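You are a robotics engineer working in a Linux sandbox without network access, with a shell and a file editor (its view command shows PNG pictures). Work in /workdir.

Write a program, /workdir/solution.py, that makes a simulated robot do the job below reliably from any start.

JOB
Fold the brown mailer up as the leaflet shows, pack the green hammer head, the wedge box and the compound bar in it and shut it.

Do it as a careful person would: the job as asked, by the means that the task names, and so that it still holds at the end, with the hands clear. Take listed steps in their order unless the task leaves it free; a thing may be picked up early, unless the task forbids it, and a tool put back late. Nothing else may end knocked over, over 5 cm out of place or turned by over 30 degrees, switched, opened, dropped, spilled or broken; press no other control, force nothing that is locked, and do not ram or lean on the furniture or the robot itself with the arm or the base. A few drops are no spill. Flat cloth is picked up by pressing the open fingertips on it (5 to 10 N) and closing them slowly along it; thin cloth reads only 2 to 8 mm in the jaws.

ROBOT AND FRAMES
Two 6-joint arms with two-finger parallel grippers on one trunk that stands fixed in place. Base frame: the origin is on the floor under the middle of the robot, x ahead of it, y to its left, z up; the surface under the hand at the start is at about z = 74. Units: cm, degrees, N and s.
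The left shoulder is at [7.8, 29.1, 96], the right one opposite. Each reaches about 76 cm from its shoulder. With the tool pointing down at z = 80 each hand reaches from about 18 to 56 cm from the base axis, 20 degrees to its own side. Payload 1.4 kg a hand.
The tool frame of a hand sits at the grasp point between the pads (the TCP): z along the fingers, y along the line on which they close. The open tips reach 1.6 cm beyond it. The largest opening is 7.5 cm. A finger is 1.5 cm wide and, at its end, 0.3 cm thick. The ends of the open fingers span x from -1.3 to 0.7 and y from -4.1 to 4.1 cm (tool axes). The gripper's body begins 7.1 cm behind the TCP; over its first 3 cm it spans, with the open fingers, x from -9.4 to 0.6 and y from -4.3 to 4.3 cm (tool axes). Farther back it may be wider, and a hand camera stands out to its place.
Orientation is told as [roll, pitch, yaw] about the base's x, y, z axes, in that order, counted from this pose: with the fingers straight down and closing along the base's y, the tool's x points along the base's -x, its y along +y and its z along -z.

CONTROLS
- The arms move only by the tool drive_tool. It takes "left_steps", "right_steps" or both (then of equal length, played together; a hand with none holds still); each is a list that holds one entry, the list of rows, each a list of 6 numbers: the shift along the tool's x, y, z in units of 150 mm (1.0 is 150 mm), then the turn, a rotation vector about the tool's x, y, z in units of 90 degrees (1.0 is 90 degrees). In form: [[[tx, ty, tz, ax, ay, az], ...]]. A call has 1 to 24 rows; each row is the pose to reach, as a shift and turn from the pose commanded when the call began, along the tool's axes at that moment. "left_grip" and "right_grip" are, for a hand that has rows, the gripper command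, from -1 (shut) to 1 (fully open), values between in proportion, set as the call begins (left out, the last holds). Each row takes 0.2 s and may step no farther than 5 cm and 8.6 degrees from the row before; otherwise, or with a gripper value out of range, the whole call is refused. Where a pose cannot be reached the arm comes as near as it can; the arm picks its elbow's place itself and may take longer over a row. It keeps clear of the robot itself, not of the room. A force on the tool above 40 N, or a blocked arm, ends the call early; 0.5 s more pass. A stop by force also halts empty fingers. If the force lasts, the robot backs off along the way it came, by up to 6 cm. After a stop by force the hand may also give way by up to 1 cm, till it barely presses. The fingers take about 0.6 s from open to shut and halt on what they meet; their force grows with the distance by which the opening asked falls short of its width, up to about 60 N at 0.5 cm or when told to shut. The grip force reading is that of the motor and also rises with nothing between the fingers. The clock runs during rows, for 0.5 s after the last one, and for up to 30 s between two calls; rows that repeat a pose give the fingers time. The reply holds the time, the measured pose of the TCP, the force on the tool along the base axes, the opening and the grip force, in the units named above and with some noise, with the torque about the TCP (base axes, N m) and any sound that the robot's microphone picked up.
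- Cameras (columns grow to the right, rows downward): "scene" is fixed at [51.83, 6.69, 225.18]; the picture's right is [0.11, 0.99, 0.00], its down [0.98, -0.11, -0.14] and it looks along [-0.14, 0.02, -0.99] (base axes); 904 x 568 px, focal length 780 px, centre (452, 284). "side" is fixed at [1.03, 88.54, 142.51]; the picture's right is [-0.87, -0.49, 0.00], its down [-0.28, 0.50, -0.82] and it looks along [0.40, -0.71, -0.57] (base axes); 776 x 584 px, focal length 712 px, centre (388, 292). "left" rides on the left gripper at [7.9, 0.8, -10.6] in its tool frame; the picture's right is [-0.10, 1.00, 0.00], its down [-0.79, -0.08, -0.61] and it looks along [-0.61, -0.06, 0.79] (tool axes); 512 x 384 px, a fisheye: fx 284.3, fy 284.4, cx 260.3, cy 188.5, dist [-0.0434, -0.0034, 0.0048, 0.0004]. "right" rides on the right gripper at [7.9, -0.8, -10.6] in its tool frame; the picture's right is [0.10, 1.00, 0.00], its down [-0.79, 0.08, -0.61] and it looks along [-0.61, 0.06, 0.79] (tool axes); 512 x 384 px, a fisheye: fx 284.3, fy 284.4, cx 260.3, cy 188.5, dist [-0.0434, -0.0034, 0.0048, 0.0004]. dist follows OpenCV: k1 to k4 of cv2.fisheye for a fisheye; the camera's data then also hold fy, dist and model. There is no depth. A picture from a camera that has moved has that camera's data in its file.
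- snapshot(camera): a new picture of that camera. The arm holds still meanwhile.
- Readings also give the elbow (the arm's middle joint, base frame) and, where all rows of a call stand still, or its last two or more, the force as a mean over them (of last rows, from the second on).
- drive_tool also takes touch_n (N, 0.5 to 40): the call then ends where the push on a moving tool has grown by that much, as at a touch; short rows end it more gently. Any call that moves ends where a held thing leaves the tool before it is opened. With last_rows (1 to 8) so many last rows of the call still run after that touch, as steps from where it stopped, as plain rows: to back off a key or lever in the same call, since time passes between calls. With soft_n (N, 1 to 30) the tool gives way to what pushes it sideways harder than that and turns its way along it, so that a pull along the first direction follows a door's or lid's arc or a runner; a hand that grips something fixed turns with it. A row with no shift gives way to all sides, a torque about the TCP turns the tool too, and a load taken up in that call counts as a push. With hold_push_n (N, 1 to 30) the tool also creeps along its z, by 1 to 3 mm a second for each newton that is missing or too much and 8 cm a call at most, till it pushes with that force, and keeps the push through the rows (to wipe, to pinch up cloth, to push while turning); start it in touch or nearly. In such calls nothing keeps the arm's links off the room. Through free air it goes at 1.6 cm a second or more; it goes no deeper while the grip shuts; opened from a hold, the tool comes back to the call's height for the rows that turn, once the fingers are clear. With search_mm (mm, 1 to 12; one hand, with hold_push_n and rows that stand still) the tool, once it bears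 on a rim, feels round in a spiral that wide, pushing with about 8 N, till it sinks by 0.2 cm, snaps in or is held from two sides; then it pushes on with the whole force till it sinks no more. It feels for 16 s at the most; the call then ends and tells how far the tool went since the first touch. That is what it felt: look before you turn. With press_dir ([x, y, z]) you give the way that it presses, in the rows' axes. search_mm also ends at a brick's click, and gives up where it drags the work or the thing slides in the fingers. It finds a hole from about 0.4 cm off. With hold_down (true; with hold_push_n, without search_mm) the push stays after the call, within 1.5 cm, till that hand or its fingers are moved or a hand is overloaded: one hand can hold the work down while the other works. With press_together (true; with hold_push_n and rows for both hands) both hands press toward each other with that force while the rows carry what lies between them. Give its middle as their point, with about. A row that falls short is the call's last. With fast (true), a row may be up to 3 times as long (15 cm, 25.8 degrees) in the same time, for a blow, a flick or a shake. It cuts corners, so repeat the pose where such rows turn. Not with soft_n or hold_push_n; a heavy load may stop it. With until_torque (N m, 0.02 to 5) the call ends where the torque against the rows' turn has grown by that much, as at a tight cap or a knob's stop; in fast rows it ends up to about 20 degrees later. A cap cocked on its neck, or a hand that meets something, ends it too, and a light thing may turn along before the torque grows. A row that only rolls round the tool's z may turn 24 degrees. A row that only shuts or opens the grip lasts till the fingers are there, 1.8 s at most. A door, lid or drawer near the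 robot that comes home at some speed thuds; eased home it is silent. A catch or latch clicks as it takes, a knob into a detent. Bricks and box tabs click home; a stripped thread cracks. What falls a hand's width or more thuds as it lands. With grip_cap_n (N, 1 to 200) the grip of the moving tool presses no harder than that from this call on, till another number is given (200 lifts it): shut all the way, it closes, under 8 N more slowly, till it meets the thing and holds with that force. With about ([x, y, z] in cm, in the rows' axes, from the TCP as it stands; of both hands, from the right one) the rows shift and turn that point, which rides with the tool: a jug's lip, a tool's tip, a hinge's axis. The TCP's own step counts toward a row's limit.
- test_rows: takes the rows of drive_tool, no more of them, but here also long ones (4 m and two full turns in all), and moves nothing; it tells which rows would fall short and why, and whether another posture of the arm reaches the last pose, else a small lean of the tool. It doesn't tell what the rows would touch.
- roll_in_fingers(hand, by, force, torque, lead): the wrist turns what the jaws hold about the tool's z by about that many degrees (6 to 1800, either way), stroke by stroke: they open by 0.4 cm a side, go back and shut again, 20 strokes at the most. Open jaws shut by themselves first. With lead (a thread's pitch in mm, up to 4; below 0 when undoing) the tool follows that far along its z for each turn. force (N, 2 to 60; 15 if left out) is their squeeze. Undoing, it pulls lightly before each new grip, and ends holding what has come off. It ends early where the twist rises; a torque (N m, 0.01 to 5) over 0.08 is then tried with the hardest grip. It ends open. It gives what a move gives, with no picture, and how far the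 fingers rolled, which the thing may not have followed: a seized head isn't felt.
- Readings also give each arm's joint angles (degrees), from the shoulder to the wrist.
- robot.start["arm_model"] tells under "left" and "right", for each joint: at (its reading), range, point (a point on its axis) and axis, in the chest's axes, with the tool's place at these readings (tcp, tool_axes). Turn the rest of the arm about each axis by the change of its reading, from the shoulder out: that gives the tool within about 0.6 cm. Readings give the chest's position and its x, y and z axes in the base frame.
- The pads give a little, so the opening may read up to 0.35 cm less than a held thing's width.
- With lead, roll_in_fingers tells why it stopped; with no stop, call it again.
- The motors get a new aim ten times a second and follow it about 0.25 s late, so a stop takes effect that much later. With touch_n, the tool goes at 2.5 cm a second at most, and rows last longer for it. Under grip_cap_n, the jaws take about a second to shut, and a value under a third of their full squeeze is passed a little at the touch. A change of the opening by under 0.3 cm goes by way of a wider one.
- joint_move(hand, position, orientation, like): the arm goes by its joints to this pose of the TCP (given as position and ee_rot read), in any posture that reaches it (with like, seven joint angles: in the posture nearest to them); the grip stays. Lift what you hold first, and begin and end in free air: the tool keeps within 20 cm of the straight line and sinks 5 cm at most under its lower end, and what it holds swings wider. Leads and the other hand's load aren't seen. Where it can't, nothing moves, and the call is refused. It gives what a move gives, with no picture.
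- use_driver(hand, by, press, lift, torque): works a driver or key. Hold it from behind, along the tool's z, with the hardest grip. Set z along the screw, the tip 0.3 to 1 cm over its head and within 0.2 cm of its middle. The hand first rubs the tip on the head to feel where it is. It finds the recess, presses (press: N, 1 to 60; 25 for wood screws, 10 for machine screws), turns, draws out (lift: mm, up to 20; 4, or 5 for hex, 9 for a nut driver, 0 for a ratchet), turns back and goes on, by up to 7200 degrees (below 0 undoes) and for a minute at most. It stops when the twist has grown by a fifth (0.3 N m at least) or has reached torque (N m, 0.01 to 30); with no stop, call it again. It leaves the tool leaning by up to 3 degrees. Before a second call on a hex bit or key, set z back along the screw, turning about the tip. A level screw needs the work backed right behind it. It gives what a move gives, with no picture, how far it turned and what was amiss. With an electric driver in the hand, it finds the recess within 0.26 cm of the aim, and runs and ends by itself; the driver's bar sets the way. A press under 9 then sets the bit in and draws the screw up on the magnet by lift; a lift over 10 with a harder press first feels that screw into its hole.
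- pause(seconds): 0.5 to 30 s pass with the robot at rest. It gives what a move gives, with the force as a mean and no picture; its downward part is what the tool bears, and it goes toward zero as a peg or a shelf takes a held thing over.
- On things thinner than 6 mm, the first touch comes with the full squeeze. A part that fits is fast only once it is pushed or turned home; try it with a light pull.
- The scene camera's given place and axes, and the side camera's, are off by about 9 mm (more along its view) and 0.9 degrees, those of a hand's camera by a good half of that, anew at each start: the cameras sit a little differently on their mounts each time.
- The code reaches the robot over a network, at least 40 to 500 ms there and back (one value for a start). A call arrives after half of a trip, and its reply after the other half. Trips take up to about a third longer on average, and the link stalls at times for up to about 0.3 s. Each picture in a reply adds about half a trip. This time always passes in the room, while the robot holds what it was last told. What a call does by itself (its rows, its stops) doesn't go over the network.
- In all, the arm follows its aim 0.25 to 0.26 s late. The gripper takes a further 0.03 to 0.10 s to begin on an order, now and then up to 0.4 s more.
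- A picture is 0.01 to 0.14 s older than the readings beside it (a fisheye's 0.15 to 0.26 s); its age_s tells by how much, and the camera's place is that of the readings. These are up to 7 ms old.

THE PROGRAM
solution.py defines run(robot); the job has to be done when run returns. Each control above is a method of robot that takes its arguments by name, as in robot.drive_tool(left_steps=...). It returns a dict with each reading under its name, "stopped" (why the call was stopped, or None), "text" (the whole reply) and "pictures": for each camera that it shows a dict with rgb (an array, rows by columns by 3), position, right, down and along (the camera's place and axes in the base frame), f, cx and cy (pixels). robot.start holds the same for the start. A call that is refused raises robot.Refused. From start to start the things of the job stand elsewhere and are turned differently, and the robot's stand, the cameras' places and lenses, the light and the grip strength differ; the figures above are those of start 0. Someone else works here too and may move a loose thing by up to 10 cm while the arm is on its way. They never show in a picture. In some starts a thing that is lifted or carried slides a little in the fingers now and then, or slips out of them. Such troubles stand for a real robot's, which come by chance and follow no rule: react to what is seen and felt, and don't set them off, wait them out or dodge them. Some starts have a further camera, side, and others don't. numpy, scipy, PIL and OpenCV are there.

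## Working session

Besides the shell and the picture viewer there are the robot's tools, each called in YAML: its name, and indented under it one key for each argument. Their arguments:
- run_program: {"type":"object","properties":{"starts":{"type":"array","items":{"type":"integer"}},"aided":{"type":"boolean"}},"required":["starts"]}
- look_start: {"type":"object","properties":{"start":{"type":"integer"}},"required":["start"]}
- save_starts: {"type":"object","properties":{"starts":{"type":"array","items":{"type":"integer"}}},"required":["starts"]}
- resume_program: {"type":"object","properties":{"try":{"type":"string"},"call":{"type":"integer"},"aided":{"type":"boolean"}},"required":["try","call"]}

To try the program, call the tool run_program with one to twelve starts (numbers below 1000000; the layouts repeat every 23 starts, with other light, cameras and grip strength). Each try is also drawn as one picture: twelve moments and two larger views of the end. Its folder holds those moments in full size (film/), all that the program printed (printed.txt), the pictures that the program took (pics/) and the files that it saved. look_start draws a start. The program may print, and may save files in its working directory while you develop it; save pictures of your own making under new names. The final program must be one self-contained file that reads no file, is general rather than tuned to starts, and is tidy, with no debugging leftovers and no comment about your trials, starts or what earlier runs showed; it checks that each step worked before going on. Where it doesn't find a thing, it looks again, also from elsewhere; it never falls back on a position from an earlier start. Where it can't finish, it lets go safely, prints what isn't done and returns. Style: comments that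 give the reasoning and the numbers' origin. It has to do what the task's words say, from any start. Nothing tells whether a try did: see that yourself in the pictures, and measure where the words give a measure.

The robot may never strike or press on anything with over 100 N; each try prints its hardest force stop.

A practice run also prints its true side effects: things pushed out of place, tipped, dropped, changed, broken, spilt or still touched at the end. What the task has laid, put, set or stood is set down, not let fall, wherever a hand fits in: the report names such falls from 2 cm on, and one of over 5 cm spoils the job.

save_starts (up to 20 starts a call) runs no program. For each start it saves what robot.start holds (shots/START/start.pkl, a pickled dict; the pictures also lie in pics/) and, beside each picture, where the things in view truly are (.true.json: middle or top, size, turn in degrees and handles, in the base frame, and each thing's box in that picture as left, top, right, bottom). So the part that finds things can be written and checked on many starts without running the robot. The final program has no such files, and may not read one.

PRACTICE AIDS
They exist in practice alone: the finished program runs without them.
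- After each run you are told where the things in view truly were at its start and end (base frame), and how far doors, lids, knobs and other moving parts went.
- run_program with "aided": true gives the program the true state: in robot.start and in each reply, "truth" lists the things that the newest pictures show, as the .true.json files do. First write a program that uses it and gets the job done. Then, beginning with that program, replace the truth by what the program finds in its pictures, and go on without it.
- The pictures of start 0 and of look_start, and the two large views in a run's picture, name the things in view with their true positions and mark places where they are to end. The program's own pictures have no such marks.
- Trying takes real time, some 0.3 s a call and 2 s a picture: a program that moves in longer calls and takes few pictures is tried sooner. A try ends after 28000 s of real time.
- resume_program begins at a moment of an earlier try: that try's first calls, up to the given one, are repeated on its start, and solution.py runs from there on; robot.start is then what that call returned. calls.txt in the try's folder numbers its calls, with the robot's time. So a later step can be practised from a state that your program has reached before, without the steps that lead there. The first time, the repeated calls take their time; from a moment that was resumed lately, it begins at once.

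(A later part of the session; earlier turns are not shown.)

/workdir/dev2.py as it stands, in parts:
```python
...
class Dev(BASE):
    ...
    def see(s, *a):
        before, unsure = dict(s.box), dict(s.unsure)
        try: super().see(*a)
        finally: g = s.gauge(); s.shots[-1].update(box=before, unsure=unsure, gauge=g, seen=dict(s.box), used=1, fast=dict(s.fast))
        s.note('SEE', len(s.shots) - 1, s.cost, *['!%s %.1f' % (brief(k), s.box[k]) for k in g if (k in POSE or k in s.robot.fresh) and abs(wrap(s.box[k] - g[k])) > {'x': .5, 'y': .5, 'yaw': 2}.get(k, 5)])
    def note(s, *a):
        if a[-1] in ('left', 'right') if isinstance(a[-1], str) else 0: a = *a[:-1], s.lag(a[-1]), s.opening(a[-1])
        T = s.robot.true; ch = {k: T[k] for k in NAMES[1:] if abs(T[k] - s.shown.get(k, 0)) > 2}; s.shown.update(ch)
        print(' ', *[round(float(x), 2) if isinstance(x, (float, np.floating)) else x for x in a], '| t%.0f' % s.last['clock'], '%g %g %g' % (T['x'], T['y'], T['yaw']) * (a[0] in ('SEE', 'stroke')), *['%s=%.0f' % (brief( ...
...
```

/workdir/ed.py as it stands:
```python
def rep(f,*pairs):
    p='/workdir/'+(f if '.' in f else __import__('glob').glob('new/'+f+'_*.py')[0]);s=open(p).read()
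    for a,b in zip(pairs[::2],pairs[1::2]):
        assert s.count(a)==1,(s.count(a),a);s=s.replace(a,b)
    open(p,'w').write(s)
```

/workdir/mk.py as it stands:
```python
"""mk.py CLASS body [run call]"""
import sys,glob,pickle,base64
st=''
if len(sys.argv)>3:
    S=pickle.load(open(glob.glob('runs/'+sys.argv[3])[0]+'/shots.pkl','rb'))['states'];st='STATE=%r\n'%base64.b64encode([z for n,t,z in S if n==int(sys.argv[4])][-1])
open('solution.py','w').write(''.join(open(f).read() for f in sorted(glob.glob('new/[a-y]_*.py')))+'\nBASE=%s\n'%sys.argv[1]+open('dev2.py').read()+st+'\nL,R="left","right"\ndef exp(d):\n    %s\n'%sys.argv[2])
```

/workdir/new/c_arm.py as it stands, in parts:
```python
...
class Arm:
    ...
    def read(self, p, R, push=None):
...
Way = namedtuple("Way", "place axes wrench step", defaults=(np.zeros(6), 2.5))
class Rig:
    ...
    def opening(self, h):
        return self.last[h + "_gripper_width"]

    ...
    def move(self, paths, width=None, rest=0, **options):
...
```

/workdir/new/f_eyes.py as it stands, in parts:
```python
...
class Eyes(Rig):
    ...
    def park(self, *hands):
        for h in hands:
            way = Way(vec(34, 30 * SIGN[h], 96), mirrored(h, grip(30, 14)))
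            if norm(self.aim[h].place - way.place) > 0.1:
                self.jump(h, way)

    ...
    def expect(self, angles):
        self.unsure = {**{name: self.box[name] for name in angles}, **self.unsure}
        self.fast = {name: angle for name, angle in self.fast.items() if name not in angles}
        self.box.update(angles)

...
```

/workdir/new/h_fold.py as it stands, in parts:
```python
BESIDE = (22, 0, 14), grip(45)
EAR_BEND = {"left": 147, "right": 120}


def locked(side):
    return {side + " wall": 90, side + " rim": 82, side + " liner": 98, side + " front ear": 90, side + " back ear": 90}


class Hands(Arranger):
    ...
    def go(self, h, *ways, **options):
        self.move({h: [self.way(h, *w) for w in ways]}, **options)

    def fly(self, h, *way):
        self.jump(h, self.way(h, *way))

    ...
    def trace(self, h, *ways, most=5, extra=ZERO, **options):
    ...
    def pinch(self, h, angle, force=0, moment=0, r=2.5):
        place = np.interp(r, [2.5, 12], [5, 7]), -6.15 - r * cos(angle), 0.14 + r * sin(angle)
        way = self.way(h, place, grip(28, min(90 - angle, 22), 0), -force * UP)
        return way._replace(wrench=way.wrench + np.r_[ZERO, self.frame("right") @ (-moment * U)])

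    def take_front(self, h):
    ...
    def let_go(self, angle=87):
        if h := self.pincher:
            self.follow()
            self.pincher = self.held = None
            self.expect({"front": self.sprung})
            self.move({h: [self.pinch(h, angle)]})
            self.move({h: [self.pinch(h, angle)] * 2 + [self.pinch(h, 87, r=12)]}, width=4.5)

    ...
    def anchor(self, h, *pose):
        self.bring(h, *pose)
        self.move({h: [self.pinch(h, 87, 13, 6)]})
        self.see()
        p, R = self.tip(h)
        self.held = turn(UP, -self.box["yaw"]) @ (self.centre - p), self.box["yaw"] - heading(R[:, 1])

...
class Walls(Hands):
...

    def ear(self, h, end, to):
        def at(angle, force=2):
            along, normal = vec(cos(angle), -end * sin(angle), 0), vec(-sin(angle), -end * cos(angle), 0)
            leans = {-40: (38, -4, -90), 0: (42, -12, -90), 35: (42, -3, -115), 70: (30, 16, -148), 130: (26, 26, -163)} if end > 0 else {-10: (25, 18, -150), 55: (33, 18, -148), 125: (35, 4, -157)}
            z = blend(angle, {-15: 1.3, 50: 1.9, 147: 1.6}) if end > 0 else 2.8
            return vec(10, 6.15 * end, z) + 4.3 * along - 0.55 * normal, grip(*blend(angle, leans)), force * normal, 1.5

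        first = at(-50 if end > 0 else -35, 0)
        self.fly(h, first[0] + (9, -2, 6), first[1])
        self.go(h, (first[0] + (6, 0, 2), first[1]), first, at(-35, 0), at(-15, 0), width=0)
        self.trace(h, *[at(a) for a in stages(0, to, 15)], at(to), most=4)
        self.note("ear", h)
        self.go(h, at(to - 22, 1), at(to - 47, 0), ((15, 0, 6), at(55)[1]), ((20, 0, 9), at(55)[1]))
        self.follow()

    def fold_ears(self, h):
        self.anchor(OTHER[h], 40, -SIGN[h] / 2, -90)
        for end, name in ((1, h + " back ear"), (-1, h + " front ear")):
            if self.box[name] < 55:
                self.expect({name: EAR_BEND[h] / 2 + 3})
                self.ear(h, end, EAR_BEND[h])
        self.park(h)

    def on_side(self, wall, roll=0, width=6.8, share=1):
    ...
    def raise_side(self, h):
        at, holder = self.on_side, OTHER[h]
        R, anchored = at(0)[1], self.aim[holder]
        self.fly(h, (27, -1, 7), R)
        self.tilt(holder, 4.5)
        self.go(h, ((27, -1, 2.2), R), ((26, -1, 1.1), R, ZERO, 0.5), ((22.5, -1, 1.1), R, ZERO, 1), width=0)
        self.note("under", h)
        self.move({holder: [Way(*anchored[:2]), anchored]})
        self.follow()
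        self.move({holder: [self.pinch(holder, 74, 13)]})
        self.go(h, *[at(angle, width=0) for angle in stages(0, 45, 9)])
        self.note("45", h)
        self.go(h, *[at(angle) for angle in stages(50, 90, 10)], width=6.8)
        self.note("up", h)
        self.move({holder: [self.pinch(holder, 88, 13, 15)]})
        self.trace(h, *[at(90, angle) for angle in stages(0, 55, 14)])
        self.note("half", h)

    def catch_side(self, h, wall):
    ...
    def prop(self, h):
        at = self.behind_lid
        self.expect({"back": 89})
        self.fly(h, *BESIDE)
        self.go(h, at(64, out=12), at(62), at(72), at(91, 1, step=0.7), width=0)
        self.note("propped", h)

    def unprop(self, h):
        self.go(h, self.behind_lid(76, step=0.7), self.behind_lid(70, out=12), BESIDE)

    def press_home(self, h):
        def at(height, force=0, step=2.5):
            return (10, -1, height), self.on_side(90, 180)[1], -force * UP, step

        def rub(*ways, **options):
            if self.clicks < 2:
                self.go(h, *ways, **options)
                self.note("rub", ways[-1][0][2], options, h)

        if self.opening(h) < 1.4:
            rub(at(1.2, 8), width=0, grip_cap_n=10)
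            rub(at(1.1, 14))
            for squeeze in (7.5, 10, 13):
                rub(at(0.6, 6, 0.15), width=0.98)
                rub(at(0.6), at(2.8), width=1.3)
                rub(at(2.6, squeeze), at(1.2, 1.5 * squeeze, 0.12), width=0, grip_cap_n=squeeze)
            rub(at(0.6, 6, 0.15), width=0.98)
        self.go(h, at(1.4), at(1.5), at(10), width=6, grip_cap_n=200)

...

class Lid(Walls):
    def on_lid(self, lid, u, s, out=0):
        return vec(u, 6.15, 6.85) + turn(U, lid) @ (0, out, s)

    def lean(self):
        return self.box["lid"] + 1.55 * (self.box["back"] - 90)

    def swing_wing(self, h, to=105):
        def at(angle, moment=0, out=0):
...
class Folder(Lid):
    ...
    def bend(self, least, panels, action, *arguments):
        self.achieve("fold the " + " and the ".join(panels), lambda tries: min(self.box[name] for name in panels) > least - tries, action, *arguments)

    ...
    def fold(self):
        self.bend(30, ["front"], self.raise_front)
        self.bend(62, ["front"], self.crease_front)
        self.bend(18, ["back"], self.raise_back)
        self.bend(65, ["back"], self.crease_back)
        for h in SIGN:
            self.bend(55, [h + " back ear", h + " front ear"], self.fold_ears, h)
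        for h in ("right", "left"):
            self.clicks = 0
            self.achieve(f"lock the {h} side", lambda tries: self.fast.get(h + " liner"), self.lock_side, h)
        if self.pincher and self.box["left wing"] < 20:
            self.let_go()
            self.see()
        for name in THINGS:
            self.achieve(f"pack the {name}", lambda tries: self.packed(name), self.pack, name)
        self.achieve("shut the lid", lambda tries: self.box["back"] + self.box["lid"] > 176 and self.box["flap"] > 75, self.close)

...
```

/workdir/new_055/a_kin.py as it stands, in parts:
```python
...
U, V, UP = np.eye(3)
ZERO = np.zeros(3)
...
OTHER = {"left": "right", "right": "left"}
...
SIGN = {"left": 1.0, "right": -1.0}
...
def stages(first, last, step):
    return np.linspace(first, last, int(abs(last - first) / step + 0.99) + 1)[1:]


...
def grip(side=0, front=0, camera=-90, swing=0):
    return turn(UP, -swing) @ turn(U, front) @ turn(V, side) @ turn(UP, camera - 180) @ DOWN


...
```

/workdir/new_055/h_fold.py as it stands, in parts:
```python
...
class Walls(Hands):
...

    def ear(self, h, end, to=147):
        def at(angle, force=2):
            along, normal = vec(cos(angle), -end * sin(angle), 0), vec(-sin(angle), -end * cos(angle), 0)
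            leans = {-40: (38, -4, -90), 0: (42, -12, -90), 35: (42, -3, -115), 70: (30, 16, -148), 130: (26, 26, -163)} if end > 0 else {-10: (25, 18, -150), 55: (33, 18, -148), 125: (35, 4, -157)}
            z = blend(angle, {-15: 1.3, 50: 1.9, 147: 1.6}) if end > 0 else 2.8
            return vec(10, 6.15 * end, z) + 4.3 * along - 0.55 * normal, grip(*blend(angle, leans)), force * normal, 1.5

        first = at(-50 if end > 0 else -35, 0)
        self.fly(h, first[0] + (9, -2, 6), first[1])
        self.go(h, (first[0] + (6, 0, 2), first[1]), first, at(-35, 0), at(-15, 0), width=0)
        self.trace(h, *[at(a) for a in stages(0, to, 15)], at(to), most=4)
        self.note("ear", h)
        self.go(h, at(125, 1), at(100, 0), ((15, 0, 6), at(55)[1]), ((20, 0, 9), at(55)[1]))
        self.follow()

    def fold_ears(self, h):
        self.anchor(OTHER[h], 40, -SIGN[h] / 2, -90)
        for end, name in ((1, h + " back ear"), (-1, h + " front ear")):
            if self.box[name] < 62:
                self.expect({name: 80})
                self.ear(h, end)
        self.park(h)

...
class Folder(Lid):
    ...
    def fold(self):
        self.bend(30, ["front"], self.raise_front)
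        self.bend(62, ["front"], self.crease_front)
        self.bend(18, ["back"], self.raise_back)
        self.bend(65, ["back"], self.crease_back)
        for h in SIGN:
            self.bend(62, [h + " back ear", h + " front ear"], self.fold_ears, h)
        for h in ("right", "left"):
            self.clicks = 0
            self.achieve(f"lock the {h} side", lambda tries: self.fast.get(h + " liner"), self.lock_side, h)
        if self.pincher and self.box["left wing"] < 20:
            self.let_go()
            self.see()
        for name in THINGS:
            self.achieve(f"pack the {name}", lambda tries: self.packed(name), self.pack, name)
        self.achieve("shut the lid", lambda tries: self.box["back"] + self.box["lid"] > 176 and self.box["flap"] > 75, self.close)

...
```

```bash
cd /workdir; cat $(ls -d runs/* | tail -1)/notes.txt
```

```text
#0 fold_ears right
  SEE 0 0.96 | t361 41.1 -0.1 -89 fr=87 ba=68 Lfe=78 Lbe=76
      stale: front back
  SEE 2 0.95 | t370 41.2 -0.2 -89
  ear [-0.  -0.1 -0. ] 0.0 | t384  ba=73 Rbe=118
  ear [-0.1  0.1  0.1] 0.0 | t399  Rfe=121 Rbe=63
  SEE 6 0.95 | t403 41.3 -0.1 -88 Rfe=65
#64 lock_side right
  SEE 8 0.95 | t406 41.3 -0.1 -88
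  under [-0.2  0.2  0.2] 0.0 | t412  fr=81 Lw=4
  45 [ 0.2 -0.2 -0.4] 0.0 | t418  fr=74 Rfe=68 Rw=40 Rr=9 Rl=8 Lw=0
      stale: back
  up [ 0.4  0.2 -0. ] 6.81 | t421  Rfe=88 Rbe=88 Rw=86
      stale: back
  half [-0.1  0.5  0.3] 6.8 | t425  fr=88 Rbe=96 Rw=90 Rr=42 Rl=14
      stale: back
  free [-0.2  0.4  0.3] 6.8 | t430  fr=81 ba=64
  propped [-0.2  0.2  0.7] 0.0 | t436  ba=90 Rfe=92 Rbe=90 Rr=61 Rl=11 Lg=3
  unpropped [-0.7  0.7  0.7] 6.8 | t440  ba=82
  retaken [-0.6  0.5  0.6] 6.8 | t448  fr=89 Rfe=90 Rl=8
      stale: back
  level [-0.6  1.1  1.2] 6.8 | t450  Rbe=93 Rr=74 Rl=36
  128 [-1.   1.2  0.9] 4.77 | t453  Rbe=89 Rw=88 Rr=80 Rl=55
  down [-1.1  1.7  1.1] 4.04 | t456  Rr=82 Rl=70
  shut [-1.4  1.2  0.2] 0.87 | t458  Rr=67 Rl=113
  rub 1.2 {'width': 0, 'grip_cap_n': 10} [-1.3  1.4  0.2] 0.93 | t460 
  rub 1.1 {} [-1.3  1.5  0.3] 0.94 | t461  Rr=74 Rl=106
   >> stopped in row 2 (right hand): the force on the tool passed its limit at 40 N (the readings are from after the stop); the commanded pose is now the measured one
  rub 0.6 {'width': 0.98} [-1.1  1.3  0.3] 1.45 | t465  Rr=69
   >> stopped in row 2 (right hand): the held thing left the tool; the commanded pose is now the measured one
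  rub 2.8 {'width': 1.3} [-1.3  1.3  1.2] 1.33 | t468 
  rub 1.2 {'width': 0, 'grip_cap_n': 7.5} [-1.4  1.5  0.7] 0.97 | t473  Rr=76
  rub 0.6 {'width': 0.98} [-1.2  1.4  0.2] 1.33 | t475  Rl=104
  rub 2.8 {'width': 1.3} [-1.2  1.   1.2] 1.28 | t476 
  rub 1.2 {'width': 0, 'grip_cap_n': 10} [-1.3  1.3 -0.1] 0.91 | t480  Rw=90
  rub 0.6 {'width': 0.98} [-1.4  1.5  0.3] 1.08 | t482 
  rub 2.8 {'width': 1.3} [-1.3  1.1  1.3] 1.25 | t484 
  rub 1.2 {'width': 0, 'grip_cap_n': 13} [-1.4  1.6  1.1] 0.97 | t489 
  rub 0.6 {'width': 0.98} [-1.4  1.4  0.3] 1.04 | t491 
  SEE 34 0.94 !Rl 91.9 | t499 42 -1.5 -87 Lg=1
      stale: front back
#226 lock_side right
  SEE 36 0.89 !Rl 91.9 | t512 40.7 0.7 -90 fr=86
  level [ 0.2 -0.1 -0.2] 5.53 | t519  fr=90
  128 [ 0.2 -0.1 -0.2] 5.53 | t519 
  down [-0.5  1.1  0.8] 4.02 | t522 
  shut [ 0.   0.9 -0. ] 0.85 | t524 
  rub 1.2 {'width': 0, 'grip_cap_n': 10} [ 0.1  1.  -0.1] 0.92 | t526 
  rub 1.1 {} [0.1 1.1 0.1] 0.95 | t527  Rr=79 Rl=102
   >> stopped in row 2 (right hand): the force on the tool passed its limit at 40 N (the readings are from after the stop); the commanded pose is now the measured one
  rub 0.6 {'width': 0.98} [0.  1.1 0.3] 1.03 | t531 
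  rub 2.8 {'width': 1.3} [-0.1  0.7  0.8] 1.29 | t533  Rr=74 Rl=105
  rub 1.2 {'width': 0, 'grip_cap_n': 7.5} [-0.1  0.8  0. ] 0.92 | t537  Rr=78 Rl=102
  rub 0.6 {'width': 0.98} [-0.1  1.1  0.3] 1.03 | t539 
  rub 2.8 {'width': 1.3} [-0.2  0.8  0.7] 1.32 | t540  Rr=74 Rl=105
  rub 1.2 {'width': 0, 'grip_cap_n': 10} [-0.2  1.6  1. ] 0.92 | t544  Rr=78 Rl=102
  rub 0.6 {'width': 0.98} [-0.5  1.4  0.3] 1.48 | t547 
  rub 2.8 {'width': 1.3} [-0.3  0.8  0.9] 1.26 | t548  Rr=75 Rl=104
  rub 1.2 {'width': 0, 'grip_cap_n': 13} [-0.4  1.3  0.1] 0.87 | t553 
   >> stopped in row 2 (right hand): the force on the tool passed its limit at 40 N (the readings are from after the stop); the commanded pose is now the measured one
  rub 0.6 {'width': 0.98} [-0.3  1.4  0.3] 0.99 | t556 
  SEE 54 0.94 !Rr 81.9 !Rl 96.4 | t564 41.1 0.4 -88
      stale: front back
#339 lock_side right
  SEE 56 0.88 !Rr 80.7 !Rl 96.8 | t574 41.6 0.6 -87 fr=86
  free [-0.  -0.  -0.3] 5.48 | t584  fr=90
  propped [-0.   0.3  0.3] 0.0 | t590  fr=88
  unpropped [-0.  -0.  -0.3] 5.48 | t594 
  retaken [-0.1 -0.  -0.2] 5.48 | t601 
  level [-0.1 -0.  -0.2] 5.48 | t601 
  128 [-0.1 -0.  -0.2] 5.48 | t601 
  down [-0.7  1.3  1.2] 3.99 | t605 
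  shut [-0.9  1.3  0.7] 0.84 | t607  Rl=107
  rub 1.2 {'width': 0, 'grip_cap_n': 10} [-1.   1.4  0.6] 0.88 | t609 
  rub 1.1 {} [-0.9  1.4  0.7] 0.89 | t610 
  rub 0.6 {'width': 0.98} [-0.8  1.3  0.2] 1.1 | t612 
  rub 2.8 {'width': 1.3} [-0.6  0.8  0.8] 1.35 | t614 
  rub 1.2 {'width': 0, 'grip_cap_n': 7.5} [-0.8  1.1 -0.3] 0.89 | t618 
   >> stopped in row 2 (right hand): the force on the tool passed its limit at 40 N (the readings are from after the stop); the commanded pose is now the measured one
  rub 0.6 {'width': 0.98} [-0.9  1.3  0.3] 1.0 | t622 
  rub 2.8 {'width': 1.3} [-0.6  0.9  1.1] 1.32 | t624 
  rub 1.2 {'width': 0, 'grip_cap_n': 10} [-0.8  1.4  0.1] 0.89 | t628 
   >> stopped in row 2 (right hand): the force on the tool passed its limit at 40 N (the readings are from after the stop); the commanded pose is now the measured one
  rub 0.6 {'width': 0.98} [-0.9  1.4  0.3] 1.1 | t632 
  rub 2.8 {'width': 1.3} [-0.7  0.9  1.2] 1.27 | t634 
  rub 1.2 {'width': 0, 'grip_cap_n': 13} [-1.   1.4  1.2] 0.93 | t638 
  rub 0.6 {'width': 0.98} [-0.9  1.2  0.3] 1.03 | t640 
  SEE 78 0.94 !Rr 69.6 !Rl 96.5 | t648 42.4 -0.4 -86 Rl=104
      stale: front back
#477 lock_side right
  SEE 80 0.9 !Rr 69.6 !Rl 96.5 | t660 40.6 1.1 -89
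  free [ 0.1  0.1 -0.3] 5.54 | t670  fr=90
  propped [0.  0.3 0.3] 0.02 | t676 
  unpropped [ 0.1  0.1 -0.3] 5.54 | t680 
  retaken [ 0.1  0.1 -0.2] 5.54 | t687 
  level [ 0.1  0.1 -0.2] 5.54 | t687 
  128 [ 0.1  0.1 -0.2] 5.54 | t687 
  down [-0.8  1.1  1. ] 4.03 | t690 
  shut [-0.7  0.9 -0.1] 0.88 | t693 
  rub 1.2 {'width': 0, 'grip_cap_n': 10} [-0.6  1.1 -0. ] 0.91 | t695 
  rub 1.1 {} [-0.7  1.1  0.6] 0.91 | t696  Rr=78
   >> heard: click, click
  rub 0.6 {'width': 0.98} [-0.5  1.1  0.2] 1.12 | t698  Rl=100
  SEE 93 0.91 | t702 41.3 0.3 -88
#566 lock_side left
  SEE 95 0.94 | t708 41.5 -0.5 -87
      stale: front back
  SEE 97 0.87 | t717 41.9 -0.5 -87 fr=88
  under [-0.2  0.1  0.3] 0.01 | t723 
  45 [ 0.2 -0.  -0.3] 0.01 | t729  fr=86 Lfe=81 Lw=37 Lr=8 Ll=7
  up [ 0.5  0.3 -0. ] 6.81 | t731  Lfe=89 Lbe=89 Lw=89 Lr=6 Ll=5
      stale: back
  half [-0.3  0.4  0.4] 6.82 | t737  Lr=42 Ll=13
      stale: back
  level [-0.3  0.6  0.7] 6.81 | t740  fr=90 Lr=86 Ll=20
      stale: back
  128 [-0.5  1.1  0.6] 4.82 | t743  Lr=93 Ll=44
      stale: back
  down [-0.5  1.2  0.9] 4.02 | t745  ba=85 Ll=64
  shut [-0.1  1.  -0.2] 0.83 | t748  Lr=78 Ll=103
   >> heard: click, click
  rub 1.2 {'width': 0, 'grip_cap_n': 10} [-0.   1.1 -0.2] 0.95 | t749  Lr=81 Ll=100
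  SEE 108 0.87 | t753 41.7 -1 -88
  SEE 110 0.92 | t759 41.6 -0.9 -87
      stale: front back
FAIL pack the green hammer head AttributeError("'int' object has no attribute '__name__'") [('fold', 1654), ('achieve', 1616), ('attempt', 1730)]
```

```bash
cd /workdir; cat > /tmp/e.py <<'E'
from ed import rep
import re
s=open('new/h_fold.py').read()
a=s.index('    def press_home(self, h):'); b=s.index('class Lid(Walls):')
s=s[:a]+'''    def straighten(self, h, rim, liner):
        holder = OTHER[h]
        self.sprung = 82
        self.let_go(89)
        self.note("free", h)
        self.prop(holder)
        self.unprop(holder)
        self.note("unpropped", h)
        self.expect({"back": 83, h + " rim": rim, h + " liner": liner})
        self.see(h)
        self.expect(locked(h))
        self.take_front(holder)
        self.move({holder: [self.pinch(holder, 89, 10, 10)]})
        self.note("retaken", h)

    def roll_in(self, h, first):
        at = self.on_side
        self.trace(h, *[at(90, angle, 4.8) for angle in stages(first, 128, 11)], width=4.8)
        self.note("128", h)
        self.trace(h, at(90, 143, 4), at(90, 150, 4), width=4)
        self.note("down", h)
        self.go(h, at(90, 160, 2.8), at(90, 170, 1.8), at(90, 180, 1), width=0, grip_cap_n=200, rest=3)
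        self.note("shut", h)
        place, R = self.aim[h][:2]
        if self.opening(h) < 1.4:
            for force in (8, 14):
                if self.clicks < 2:
                    self.move({h: [Way(place - 0.2 * UP, R, np.r_[-force * UP, ZERO])]}, width=0, grip_cap_n=10)
                    self.note("pressed", force, h)
            self.move({h: [Way(place, R)]})
        self.move({h: [Way(place, R), Way(place, R), Way(place + 9 * UP, R)]}, width=6, grip_cap_n=200)

    def press_rim(self, h):
        def at(height, force=0, step=2.5):
            return (8.4, 0, height), grip(56), -force * UP, step

        self.fly(h, *at(12))
        self.go(h, at(8.5), at(7.3, step=0.4), width=0, grip_cap_n=200)
        self.note("on rim", h)
        for force in (8, 14, 20, 26):
            if self.clicks < 2:
                self.go(h, at(7.3, force))
                self.note("rim", force, h)
        self.go(h, at(7.3), at(12))

    def lock_side(self, h):
        self.anchor(OTHER[h], 40, -SIGN[h] / 2, -90)
        wall, roll = self.box[h + " wall"], self.box[h + " rim"] + self.box[h + " liner"]
        leaning = OTHER[h] + " liner" not in self.fast or not self.fast[OTHER[h] + " liner"]
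        self.expect(locked(h))
        if wall > 75 and roll > 155:
            self.press_rim(h)
        elif wall < 15:
            self.raise_side(h)
            if leaning:
                self.straighten(h, 58, 12)
            self.go(h, *[self.on_side(90, angle) for angle in stages(55, 95, 10)])
            self.note("level", h)
            if leaning and TWICE:
                self.straighten(h, 85, 30)
            self.roll_in(h, 95)
        else:
            self.catch_side(h, wall)
            if leaning:
                self.straighten(h, 45, 70)
            self.roll_in(h, 110)
        self.sprung = 86
        self.park(h)
        if self.clicks > 1:
            self.fast.update(locked(h))


'''+s[b:]
open('new/h_fold.py','w').write(s)
rep('h','''        self.move({holder: [self.pinch(holder, 74, 13)]})
''','','''        self.note("45", h)
''','','''        self.move({holder: [self.pinch(holder, 88, 13, 15)]})
''','','''            if self.box[name] < 55:
                self.expect({name: EAR_BEND[h] / 2 + 3})
                self.ear(h, end, EAR_BEND[h])
''','''            if self.box[name] < 62:
                self.expect({name: 78})
                self.ear(h, end)
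''','def ear(self, h, end, to):','def ear(self, h, end, to=147):','self.bend(55, [h + " back ear"','self.bend(62, [h + " back ear"','EAR_BEND = {"left": 147, "right": 120}\n','TWICE = True\n')
E
PYTHONPATH=. python3 /tmp/e.py; python3 mk.py Folder "peek(d);d.clicks=0;d.achieve('r',lambda t:d.fast.get('right liner'),d.lock_side,R);d.clicks=0;d.press_rim(R);d.see()" 055_start2 379
```

```text
(no output)
```

resume_program:
  try: "055_start2"
  call: 379
  aided: true

```text
start 2: the program ran to its end; ended at 507 s after 178 calls; force stops 0; side effects: post box front is still touched; picture: runs/070_start2/film.png
truly, at the start (base frame, cm): brown mailer middle [44.7, 27.4, 74.1], turned 124.0 degrees; green hammer head middle [39.2, 56.4, 75.1], turned 12.0 degrees; brown mailer inside top [44.3, 27.2, 74.3], turned 124.0 degrees; wedge box middle [36.9, -20.6, 74.9], turned -179.0 degrees; compound bar middle [56.5, -10.0, 74.9], turned 89.0 degrees; brown mailer right lid wing middle [22.4, 26.6, 74.1], turned to 0.0 degrees (shut 90.0, open 0.0); brown mailer right back ear middle [29.8, 32.8, 74.1], turned to 0.0 degrees (shut 90.0, open 0.0); brown mailer left lid wing middle [35.5, 7.1, 74.1], turned to 0.0 degrees (shut 90.0, open 0.0); brown mailer lid middle [29.0, 16.9, 74.1], turned to -0.0 degrees (shut 90.0, open 0.0); brown mailer back wall middle [36.7, 22.1, 74.1], turned to -0.0 degrees (shut 90.0, open 0.0); brown mailer tuck flap middle [21.5, 11.9, 74.1], turned to -0.0 degrees (shut 90.0, open 0.0); brown mailer right outer wall middle [37.0, 38.8, 74.1], turned to 0.0 degrees (shut 90.0, open 0.0); brown mailer right wall top middle [35.0, 41.8, 74.1], turned to 0.0 degrees (shut 90.0, open 0.0); brown mailer right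 inner wall middle [33.0, 44.8, 74.1], turned to 0.0 degrees (shut 90.0, open 0.0); brown mailer left back ear middle [44.0, 11.6, 74.1], turned to 0.0 degrees (shut 90.0, open 0.0); brown mailer right front ear middle [45.3, 43.2, 74.1], turned to -0.0 degrees (shut 90.0, open 0.0)
truly, at the end (base frame, cm): brown mailer middle [40.9, 0.3, 74.1], turned -84.0 degrees; green hammer head middle [39.2, 56.4, 75.1], turned 12.0 degrees; brown mailer inside top [41.3, 0.4, 74.3], turned -84.0 degrees; wedge box middle [39.8, -39.8, 74.9], turned 162.0 degrees; compound bar middle [51.9, -39.6, 74.9], turned -13.0 degrees; brown mailer left front ear middle [36.2, 10.4, 77.4], turned to 78.2 degrees (shut 90.0, open 0.0); brown mailer front wall middle [34.7, -0.4, 77.5], turned to 88.6 degrees (shut 90.0, open 0.0); brown mailer left outer wall middle [39.4, 13.9, 74.2], turned to 0.3 degrees (shut 90.0, open 0.0); brown mailer left back ear middle [43.5, 11.4, 77.6], turned to 75.3 degrees (shut 90.0, open 0.0); brown mailer left wall top middle [39.0, 17.6, 74.2], turned to 0.5 degrees (shut 90.0, open 0.0); brown mailer back wall middle [47.4, 1.1, 77.5], turned to 84.0 degrees (shut 90.0, open 0.0); brown mailer right inner wall middle [42.0, -9.3, 77.6], turned to 93.0 degrees (shut 90.0, open 0.0); brown mailer left inner wall middle [38.6, 21.2, 74.3], turned to 0.2 degrees (shut 90.0, open 0.0); brown mailer right wall top middle [42.0, -9.6, 80.9], turned to 86.4 degrees (shut 90.0, open 0.0); brown mailer lid middle [48.5, 1.2, 86.8], turned to -1.4 degrees (shut 90.0, open 0.0); brown mailer right outer wall middle [42.1, -10.0, 77.5], turned to 89.6 degrees (shut 90.0, open 0.0)
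truly, parts that move: brown mailer right lid wing turns from 90 (shut) to 0 (open) degrees: 0 at the start, -16.3 to 0.5 on the way, -8.8 at the end; brown mailer right back ear turns from 90 (shut) to 0 (open) degrees: 0 at the start, 0 to 96.5 on the way, 89.6 at the end; brown mailer left lid wing turns from 90 (shut) to 0 (open) degrees: 0 at the start, 0 to 1.4 on the way, 1.3 at the end; brown mailer lid turns from 90 (shut) to 0 (open) degrees: -0 at the start, -9 to 2 on the way, -1.4 at the end; brown mailer back wall turns from 90 (shut) to 0 (open) degrees: -0 at the start, -0 to 90.9 on the way, 84 at the end; brown mailer tuck flap turns from 90 (shut) to 0 (open) degrees: -0 at the start, -0 to 0.5 on the way, 0.5 at the end; brown mailer right outer wall turns from 90 (shut) to 0 (open) degrees: 0 at the start, 0 to 90.4 on the way, 89.6 at the end; brown mailer right wall top turns from 90 (shut) to 0 (open) degrees: 0 at the start, -0.1 to 90.4 on the way, 86.4 at the end
  SEE 30 0.9 | t506 40.9 0.3 -84 li=-1
```

```bash
cd /workdir; cat $(ls -d runs/* | tail -1)/notes.txt
```

```text
#0 lock_side right
  SEE 0 0.94 | t405 41.2 -0.1 -88 fr=87 ba=67 Rfe=79 Rbe=75 Lfe=78 Lbe=76
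  under [-0.2  0.1  0.2] 0.01 | t412  fr=81 Lw=4
  up [ 0.4  0.3 -0. ] 6.82 | t418  fr=87 Rfe=89 Rbe=88 Rw=87 Rr=7 Rl=6 Lw=1
      stale: back
  half [-0.3  0.3  0.3] 6.79 | t422  Rbe=96 Rw=90 Rr=40 Rl=14
      stale: back
  free [-0.3  0.4  0.3] 6.79 | t426  fr=81
  propped [-0.1 -0.   0.3] 0.0 | t432  ba=91 Rfe=94 Rbe=90 Rr=43 Rl=10
      stale: front
  unpropped [-0.4  0.3  0.4] 6.81 | t436  fr=75 ba=85
  SEE 8 0.84 | t438 41.2 0.1 -88
  retaken [-0.4  0.3  0.5] 6.81 | t447  fr=89 Rfe=90
      stale: back
  level [-0.5  0.5  0.7] 6.81 | t449  Rr=73 Rl=38
  free [-0.4  0.6  0.7] 6.81 | t453  fr=83
  propped [-0.2  0.3  0.3] 0.0 | t459  ba=88 Rr=78 Rl=34
  unpropped [-0.5  0.8  0.9] 6.81 | t464  ba=84
  SEE 15 0.87 !Rw 110.3 !Rr 85.3 | t465 40.5 0.1 -85
  retaken [-0.4  1.   0.9] 6.81 | t474  fr=88
  128 [-0.4  1.1  0.6] 4.84 | t478  Rw=88 Rr=89 Rl=48
  down [-0.4  1.2  0.9] 4.04 | t480  Rl=66
  shut [-0.3  1.  -0.2] 0.81 | t483  Rr=70 Rl=110
  pressed 8 [-0.2  1.1 -0.2] 0.92 | t484  Rr=73 Rl=107
   >> heard: click, click
  pressed 14 [-0.3  1.2  0.6] 0.95 | t486  Rr=81 Rl=100
  SEE 23 0.9 | t492 40.8 0.1 -85
  on rim [ 0.  -2.8 -3. ] 0.0 | t496  li=-9 Rg=-11
  rim 8 [-0.8 -0.9  0.4] 0.0 | t498  li=-6 Rg=-15
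  rim 14 [-0.8 -0.8  0.6] 0.0 | t499 
  rim 20 [-0.8 -0.8  0.8] 0.0 | t501  Rl=97
  rim 26 [-0.9 -0.6  1.1] 0.0 | t502  Rr=86 Rl=94
  SEE 30 0.9 | t506 40.9 0.3 -84 li=-1
```

```bash
cd /workdir; cat > /tmp/e.py <<'E'
from ed import rep
rep('h','return (8.4, 0, height), grip(56), -force','return (8.4, -0.5, height), grip(64, 0, 0, 8), -force','TWICE = True\n','','leaning and TWICE','leaning',
'leaning = OTHER[h] + " liner" not in self.fast or not self.fast[OTHER[h] + " liner"]','leaning = not self.fast.get(OTHER[h] + " liner")')
E
PYTHONPATH=. python3 /tmp/e.py; python3 mk.py Folder "d.job()"; rm -rf new_071; cp -r new new_071; cat sm.py
```

```text
"""sm.py RUN : the steps tried, troubles and oddities"""
import sys,glob,re
for d in sorted(glob.glob('runs/%s*'%sys.argv[1]),key=lambda d:int(d.split('start')[1])):
    L=open(d+'/notes.txt').read().split('\n');steps=[l.split(' ',1)[1] for l in L if l.startswith('#')]
    print('==',d[5:],'repeats:',[(s,steps.count(s)) for s in dict.fromkeys(steps) if steps.count(s)>1])
    for l in L:
        if l.startswith('#'): tag=l[:22]
        if re.search(r'Trouble|FAIL|again|!|REFUSED|>> (?!heard: click, click)',l): print('  ',tag,l[:170])
```

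run_program:
  starts: [3,12,13,14,15,16,17,18,20,21,22]
  aided: true

```text
start 3: the program ran to its end; ended at 912 s after 668 calls; force stops 0; side effects: none; picture: runs/071_start3/film.png
truly, at the start (base frame, cm): brown mailer middle [33.0, 6.6, 74.1], turned -100.0 degrees; green hammer head middle [24.3, 43.4, 75.1], turned -19.0 degrees; brown mailer inside top [33.4, 6.5, 74.3], turned -100.0 degrees; wedge box middle [27.6, -23.9, 74.9], turned 25.0 degrees; compound bar middle [45.8, -16.4, 74.9], turned 21.0 degrees; brown mailer left front ear middle [26.1, 20.8, 74.1], turned to -0.0 degrees (shut 90.0, open 0.0); brown mailer left outer wall middle [35.5, 20.1, 74.1], turned to 0.0 degrees (shut 90.0, open 0.0); brown mailer front wall middle [23.7, 8.3, 74.1], turned to 0.0 degrees (shut 90.0, open 0.0); brown mailer right outer wall middle [30.5, -6.9, 74.1], turned to 0.0 degrees (shut 90.0, open 0.0); brown mailer right front ear middle [21.5, -4.3, 74.1], turned to -0.0 degrees (shut 90.0, open 0.0); brown mailer right wall top middle [29.8, -10.5, 74.1], turned to 0.0 degrees (shut 90.0, open 0.0); brown mailer left wall top middle [36.1, 23.7, 74.1], turned to 0.0 degrees (shut 90.0, open 0.0); brown mailer right inner wall middle [29.2, -14.1, 74.1], turned to 0.0 degrees (shut 90.0, open 0.0); brown mailer left inner wall middle [36.8, 27.3, 74.1], turned to 0.0 degrees (shut 90.0, open 0.0); brown mailer left back ear middle [44.5, 17.4, 74.1], turned to 0.0 degrees (shut 90.0, open 0.0); brown mailer back wall middle [42.3, 4.9, 74.1], turned to -0.0 degrees (shut 90.0, open 0.0)
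truly, at the end (base frame, cm): brown mailer right wall top middle [38.9, -10.5, 80.9], turned to 82.0 degrees (shut 90.0, open 0.0); brown mailer left wall top middle [39.3, 9.6, 80.9], turned to 81.8 degrees (shut 90.0, open 0.0); brown mailer right front ear middle [35.3, -10.4, 77.5], turned to 89.5 degrees (shut 90.0, open 0.0); brown mailer right outer wall middle [38.9, -10.8, 77.5], turned to 89.6 degrees (shut 90.0, open 0.0); brown mailer right inner wall middle [38.9, -10.1, 77.6], turned to 97.3 degrees (shut 90.0, open 0.0); brown mailer left outer wall middle [39.3, 9.9, 77.5], turned to 89.6 degrees (shut 90.0, open 0.0); brown mailer left inner wall middle [39.3, 9.2, 77.6], turned to 97.6 degrees (shut 90.0, open 0.0); brown mailer left lid wing middle [39.3, 8.7, 78.1], turned to 91.4 degrees (shut 90.0, open 0.0); brown mailer lid middle [39.1, -0.4, 80.6], turned to 91.1 degrees (shut 90.0, open 0.0); brown mailer front wall middle [32.8, -0.3, 77.5], turned to 86.9 degrees (shut 90.0, open 0.0); brown mailer tuck flap middle [33.2, -0.3, 77.4], turned to 88.5 degrees (shut 90.0, open 0.0); brown mailer back wall middle [45.2, -0.6, 77.5], turned to 91.1 degrees (shut 90.0, open 0.0)
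truly, parts that move: brown mailer left front ear turns from 90 (shut) to 0 (open) degrees: -0 at the start, -3.9 to 149.3 on the way, 89.5 at the end; brown mailer left outer wall turns from 90 (shut) to 0 (open) degrees: 0 at the start, -0.1 to 90.4 on the way, 89.6 at the end; brown mailer front wall turns from 90 (shut) to 0 (open) degrees: 0 at the start, 0 to 139.7 on the way, 86.9 at the end; brown mailer right outer wall turns from 90 (shut) to 0 (open) degrees: 0 at the start, -0.1 to 90.4 on the way, 89.6 at the end; brown mailer right front ear turns from 90 (shut) to 0 (open) degrees: -0 at the start, -3.9 to 150.3 on the way, 89.5 at the end; brown mailer right wall top turns from 90 (shut) to 0 (open) degrees: 0 at the start, -0.1 to 99.8 on the way, 82 at the end; brown mailer left wall top turns from 90 (shut) to 0 (open) degrees: 0 at the start, -0.1 to 96.6 on the way, 81.8 at the end; brown mailer right inner wall turns from 90 (shut) to 0 (open) degrees: 0 at the start, -0.1 to 109.7 on the way, 97.3 at the end
  SEE 87 0.93 | t910 39.1 -0.4 -91 ba=91 li=91 fl=88

start 12: the program ran to its end; ended at 699 s after 598 calls; force stops 0; side effects: post box front is still touched; picture: runs/071_start12/film.png
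truly, at the start (base frame, cm): brown mailer middle [36.8, 13.2, 74.1], turned 79.0 degrees; green hammer head middle [41.1, 40.8, 75.1], turned -73.0 degrees; brown mailer inside top [36.4, 13.3, 74.3], turned 79.0 degrees; wedge box middle [52.0, -25.3, 74.9], turned 179.0 degrees; compound bar middle [39.1, -31.3, 74.9], turned 20.0 degrees; brown mailer left inner wall middle [32.7, -7.4, 74.1], turned to 0.0 degrees (shut 90.0, open 0.0); brown mailer left wall top middle [33.4, -3.9, 74.1], turned to 0.0 degrees (shut 90.0, open 0.0); brown mailer right back ear middle [30.0, 27.5, 74.1], turned to 0.0 degrees (shut 90.0, open 0.0); brown mailer left outer wall middle [34.1, -0.2, 74.1], turned to 0.0 degrees (shut 90.0, open 0.0); brown mailer back wall middle [27.4, 15.0, 74.1], turned to -0.0 degrees (shut 90.0, open 0.0); brown mailer right outer wall middle [39.4, 26.7, 74.1], turned to 0.0 degrees (shut 90.0, open 0.0); brown mailer right wall top middle [40.1, 30.3, 74.1], turned to 0.0 degrees (shut 90.0, open 0.0); brown mailer left back ear middle [25.1, 2.5, 74.1], turned to 0.0 degrees (shut 90.0, open 0.0); brown mailer left front ear middle [43.5, -1.1, 74.1], turned to -0.0 degrees (shut 90.0, open 0.0); brown mailer right lid wing middle [20.4, 28.3, 74.1], turned to 0.0 degrees (shut 90.0, open 0.0); brown mailer right inner wall middle [40.8, 33.8, 74.1], turned to 0.0 degrees (shut 90.0, open 0.0)
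truly, at the end (base frame, cm): brown mailer middle [44.5, 6.8, 74.1], turned -112.0 degrees; green hammer head middle [41.1, 40.8, 75.1], turned -73.0 degrees; brown mailer inside top [44.9, 6.6, 74.3], turned -112.0 degrees; wedge box middle [40.5, -46.1, 74.9], turned 154.0 degrees; compound bar middle [52.2, -46.0, 74.9], turned -20.0 degrees; brown mailer left front ear middle [45.3, 17.8, 77.4], turned to 78.5 degrees (shut 90.0, open 0.0); brown mailer front wall middle [38.9, 9.1, 77.5], turned to 89.9 degrees (shut 90.0, open 0.0); brown mailer left outer wall middle [49.7, 19.4, 74.2], turned to 0.4 degrees (shut 90.0, open 0.0); brown mailer left back ear middle [53.3, 14.8, 78.2], turned to 74.0 degrees (shut 90.0, open 0.0); brown mailer left wall top middle [51.1, 22.8, 74.2], turned to 0.3 degrees (shut 90.0, open 0.0); brown mailer back wall middle [51.5, 3.9, 77.2], turned to 66.0 degrees (shut 90.0, open 0.0); brown mailer right front ear middle [37.5, -1.5, 77.4], turned to 82.8 degrees (shut 90.0, open 0.0); brown mailer left inner wall middle [52.5, 26.2, 74.2], turned to 0.2 degrees (shut 90.0, open 0.0); brown mailer left lid wing middle [59.5, 13.3, 85.8], turned to -1.4 degrees (shut 90.0, open 0.0); brown mailer lid middle [55.0, 2.5, 85.7], turned to -0.2 degrees (shut 90.0, open 0.0); brown mailer right back ear middle [45.1, -5.1, 78.2], turned to 74.9 degrees (shut 90.0, open 0.0)
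truly, parts that move: brown mailer left inner wall turns from 90 (shut) to 0 (open) degrees: 0 at the start, 0 to 0.4 on the way, 0.2 at the end; brown mailer left wall top turns from 90 (shut) to 0 (open) degrees: 0 at the start, -0.1 to 0.9 on the way, 0.3 at the end; brown mailer right back ear turns from 90 (shut) to 0 (open) degrees: 0 at the start, -11.6 to 143.1 on the way, 74.9 at the end; brown mailer left outer wall turns from 90 (shut) to 0 (open) degrees: 0 at the start, -0.1 to 3.4 on the way, 0.4 at the end; brown mailer back wall turns from 90 (shut) to 0 (open) degrees: -0 at the start, -0.1 to 142.5 on the way, 66 at the end; brown mailer right outer wall turns from 90 (shut) to 0 (open) degrees: 0 at the start, -0.2 to 90.4 on the way, 43.9 at the end; brown mailer right wall top turns from 90 (shut) to 0 (open) degrees: 0 at the start, -1.8 to 101.6 on the way, 60.6 at the end; brown mailer left back ear turns from 90 (shut) to 0 (open) degrees: 0 at the start, -11.6 to 143.1 on the way, 74 at the end
FAIL lock the right side Trouble('five tries did not do it') [('job', 1646), ('fold', 1657), ('achieve', 1634), ('require', 215)]

start 13: the program ran to its end; ended at 747 s after 638 calls; force stops 0; side effects: none; picture: runs/071_start13/film.png
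truly, at the start (base frame, cm): brown mailer middle [38.8, -6.9, 74.1], turned -86.0 degrees; green hammer head middle [44.2, 27.2, 75.1], turned -168.0 degrees; brown mailer inside top [39.2, -6.9, 74.3], turned -86.0 degrees; wedge box middle [50.4, -40.8, 74.9], turned 160.0 degrees; compound bar middle [60.4, -31.4, 74.9], turned -178.0 degrees; brown mailer left front ear middle [28.6, 5.2, 74.1], turned to -0.0 degrees (shut 90.0, open 0.0); brown mailer right front ear middle [30.2, -20.3, 74.1], turned to -0.0 degrees (shut 90.0, open 0.0); brown mailer right wall top middle [39.9, -24.3, 74.1], turned to 0.0 degrees (shut 90.0, open 0.0); brown mailer front wall middle [29.3, -7.5, 74.1], turned to 0.0 degrees (shut 90.0, open 0.0); brown mailer right inner wall middle [40.1, -27.9, 74.1], turned to 0.0 degrees (shut 90.0, open 0.0); brown mailer right outer wall middle [39.6, -20.6, 74.1], turned to 0.0 degrees (shut 90.0, open 0.0); brown mailer left outer wall middle [37.9, 6.7, 74.1], turned to 0.0 degrees (shut 90.0, open 0.0); brown mailer left wall top middle [37.7, 10.4, 74.1], turned to 0.0 degrees (shut 90.0, open 0.0); brown mailer left inner wall middle [37.5, 14.0, 74.1], turned to 0.0 degrees (shut 90.0, open 0.0); brown mailer right back ear middle [48.9, -19.1, 74.1], turned to 0.0 degrees (shut 90.0, open 0.0); brown mailer left back ear middle [47.3, 6.4, 74.1], turned to 0.0 degrees (shut 90.0, open 0.0)
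truly, at the end (base frame, cm): brown mailer left wall top middle [38.1, 10.3, 80.9], turned to 82.0 degrees (shut 90.0, open 0.0); brown mailer right wall top middle [38.0, -9.8, 80.9], turned to 82.5 degrees (shut 90.0, open 0.0); brown mailer left front ear middle [34.5, 10.3, 77.5], turned to 89.5 degrees (shut 90.0, open 0.0); brown mailer left outer wall middle [38.1, 10.6, 77.5], turned to 89.6 degrees (shut 90.0, open 0.0); brown mailer left inner wall middle [38.1, 9.9, 77.6], turned to 97.3 degrees (shut 90.0, open 0.0); brown mailer right outer wall middle [38.0, -10.1, 77.5], turned to 89.6 degrees (shut 90.0, open 0.0); brown mailer left lid wing middle [38.1, 9.1, 78.1], turned to 98.7 degrees (shut 90.0, open 0.0); brown mailer right inner wall middle [38.0, -9.4, 77.6], turned to 96.8 degrees (shut 90.0, open 0.0); brown mailer lid middle [38.1, 0.3, 80.6], turned to 91.1 degrees (shut 90.0, open 0.0); brown mailer front wall middle [31.7, 0.3, 77.5], turned to 86.7 degrees (shut 90.0, open 0.0); brown mailer tuck flap middle [32.2, 0.3, 77.4], turned to 88.5 degrees (shut 90.0, open 0.0); brown mailer back wall middle [44.1, 0.3, 77.5], turned to 91.1 degrees (shut 90.0, open 0.0)
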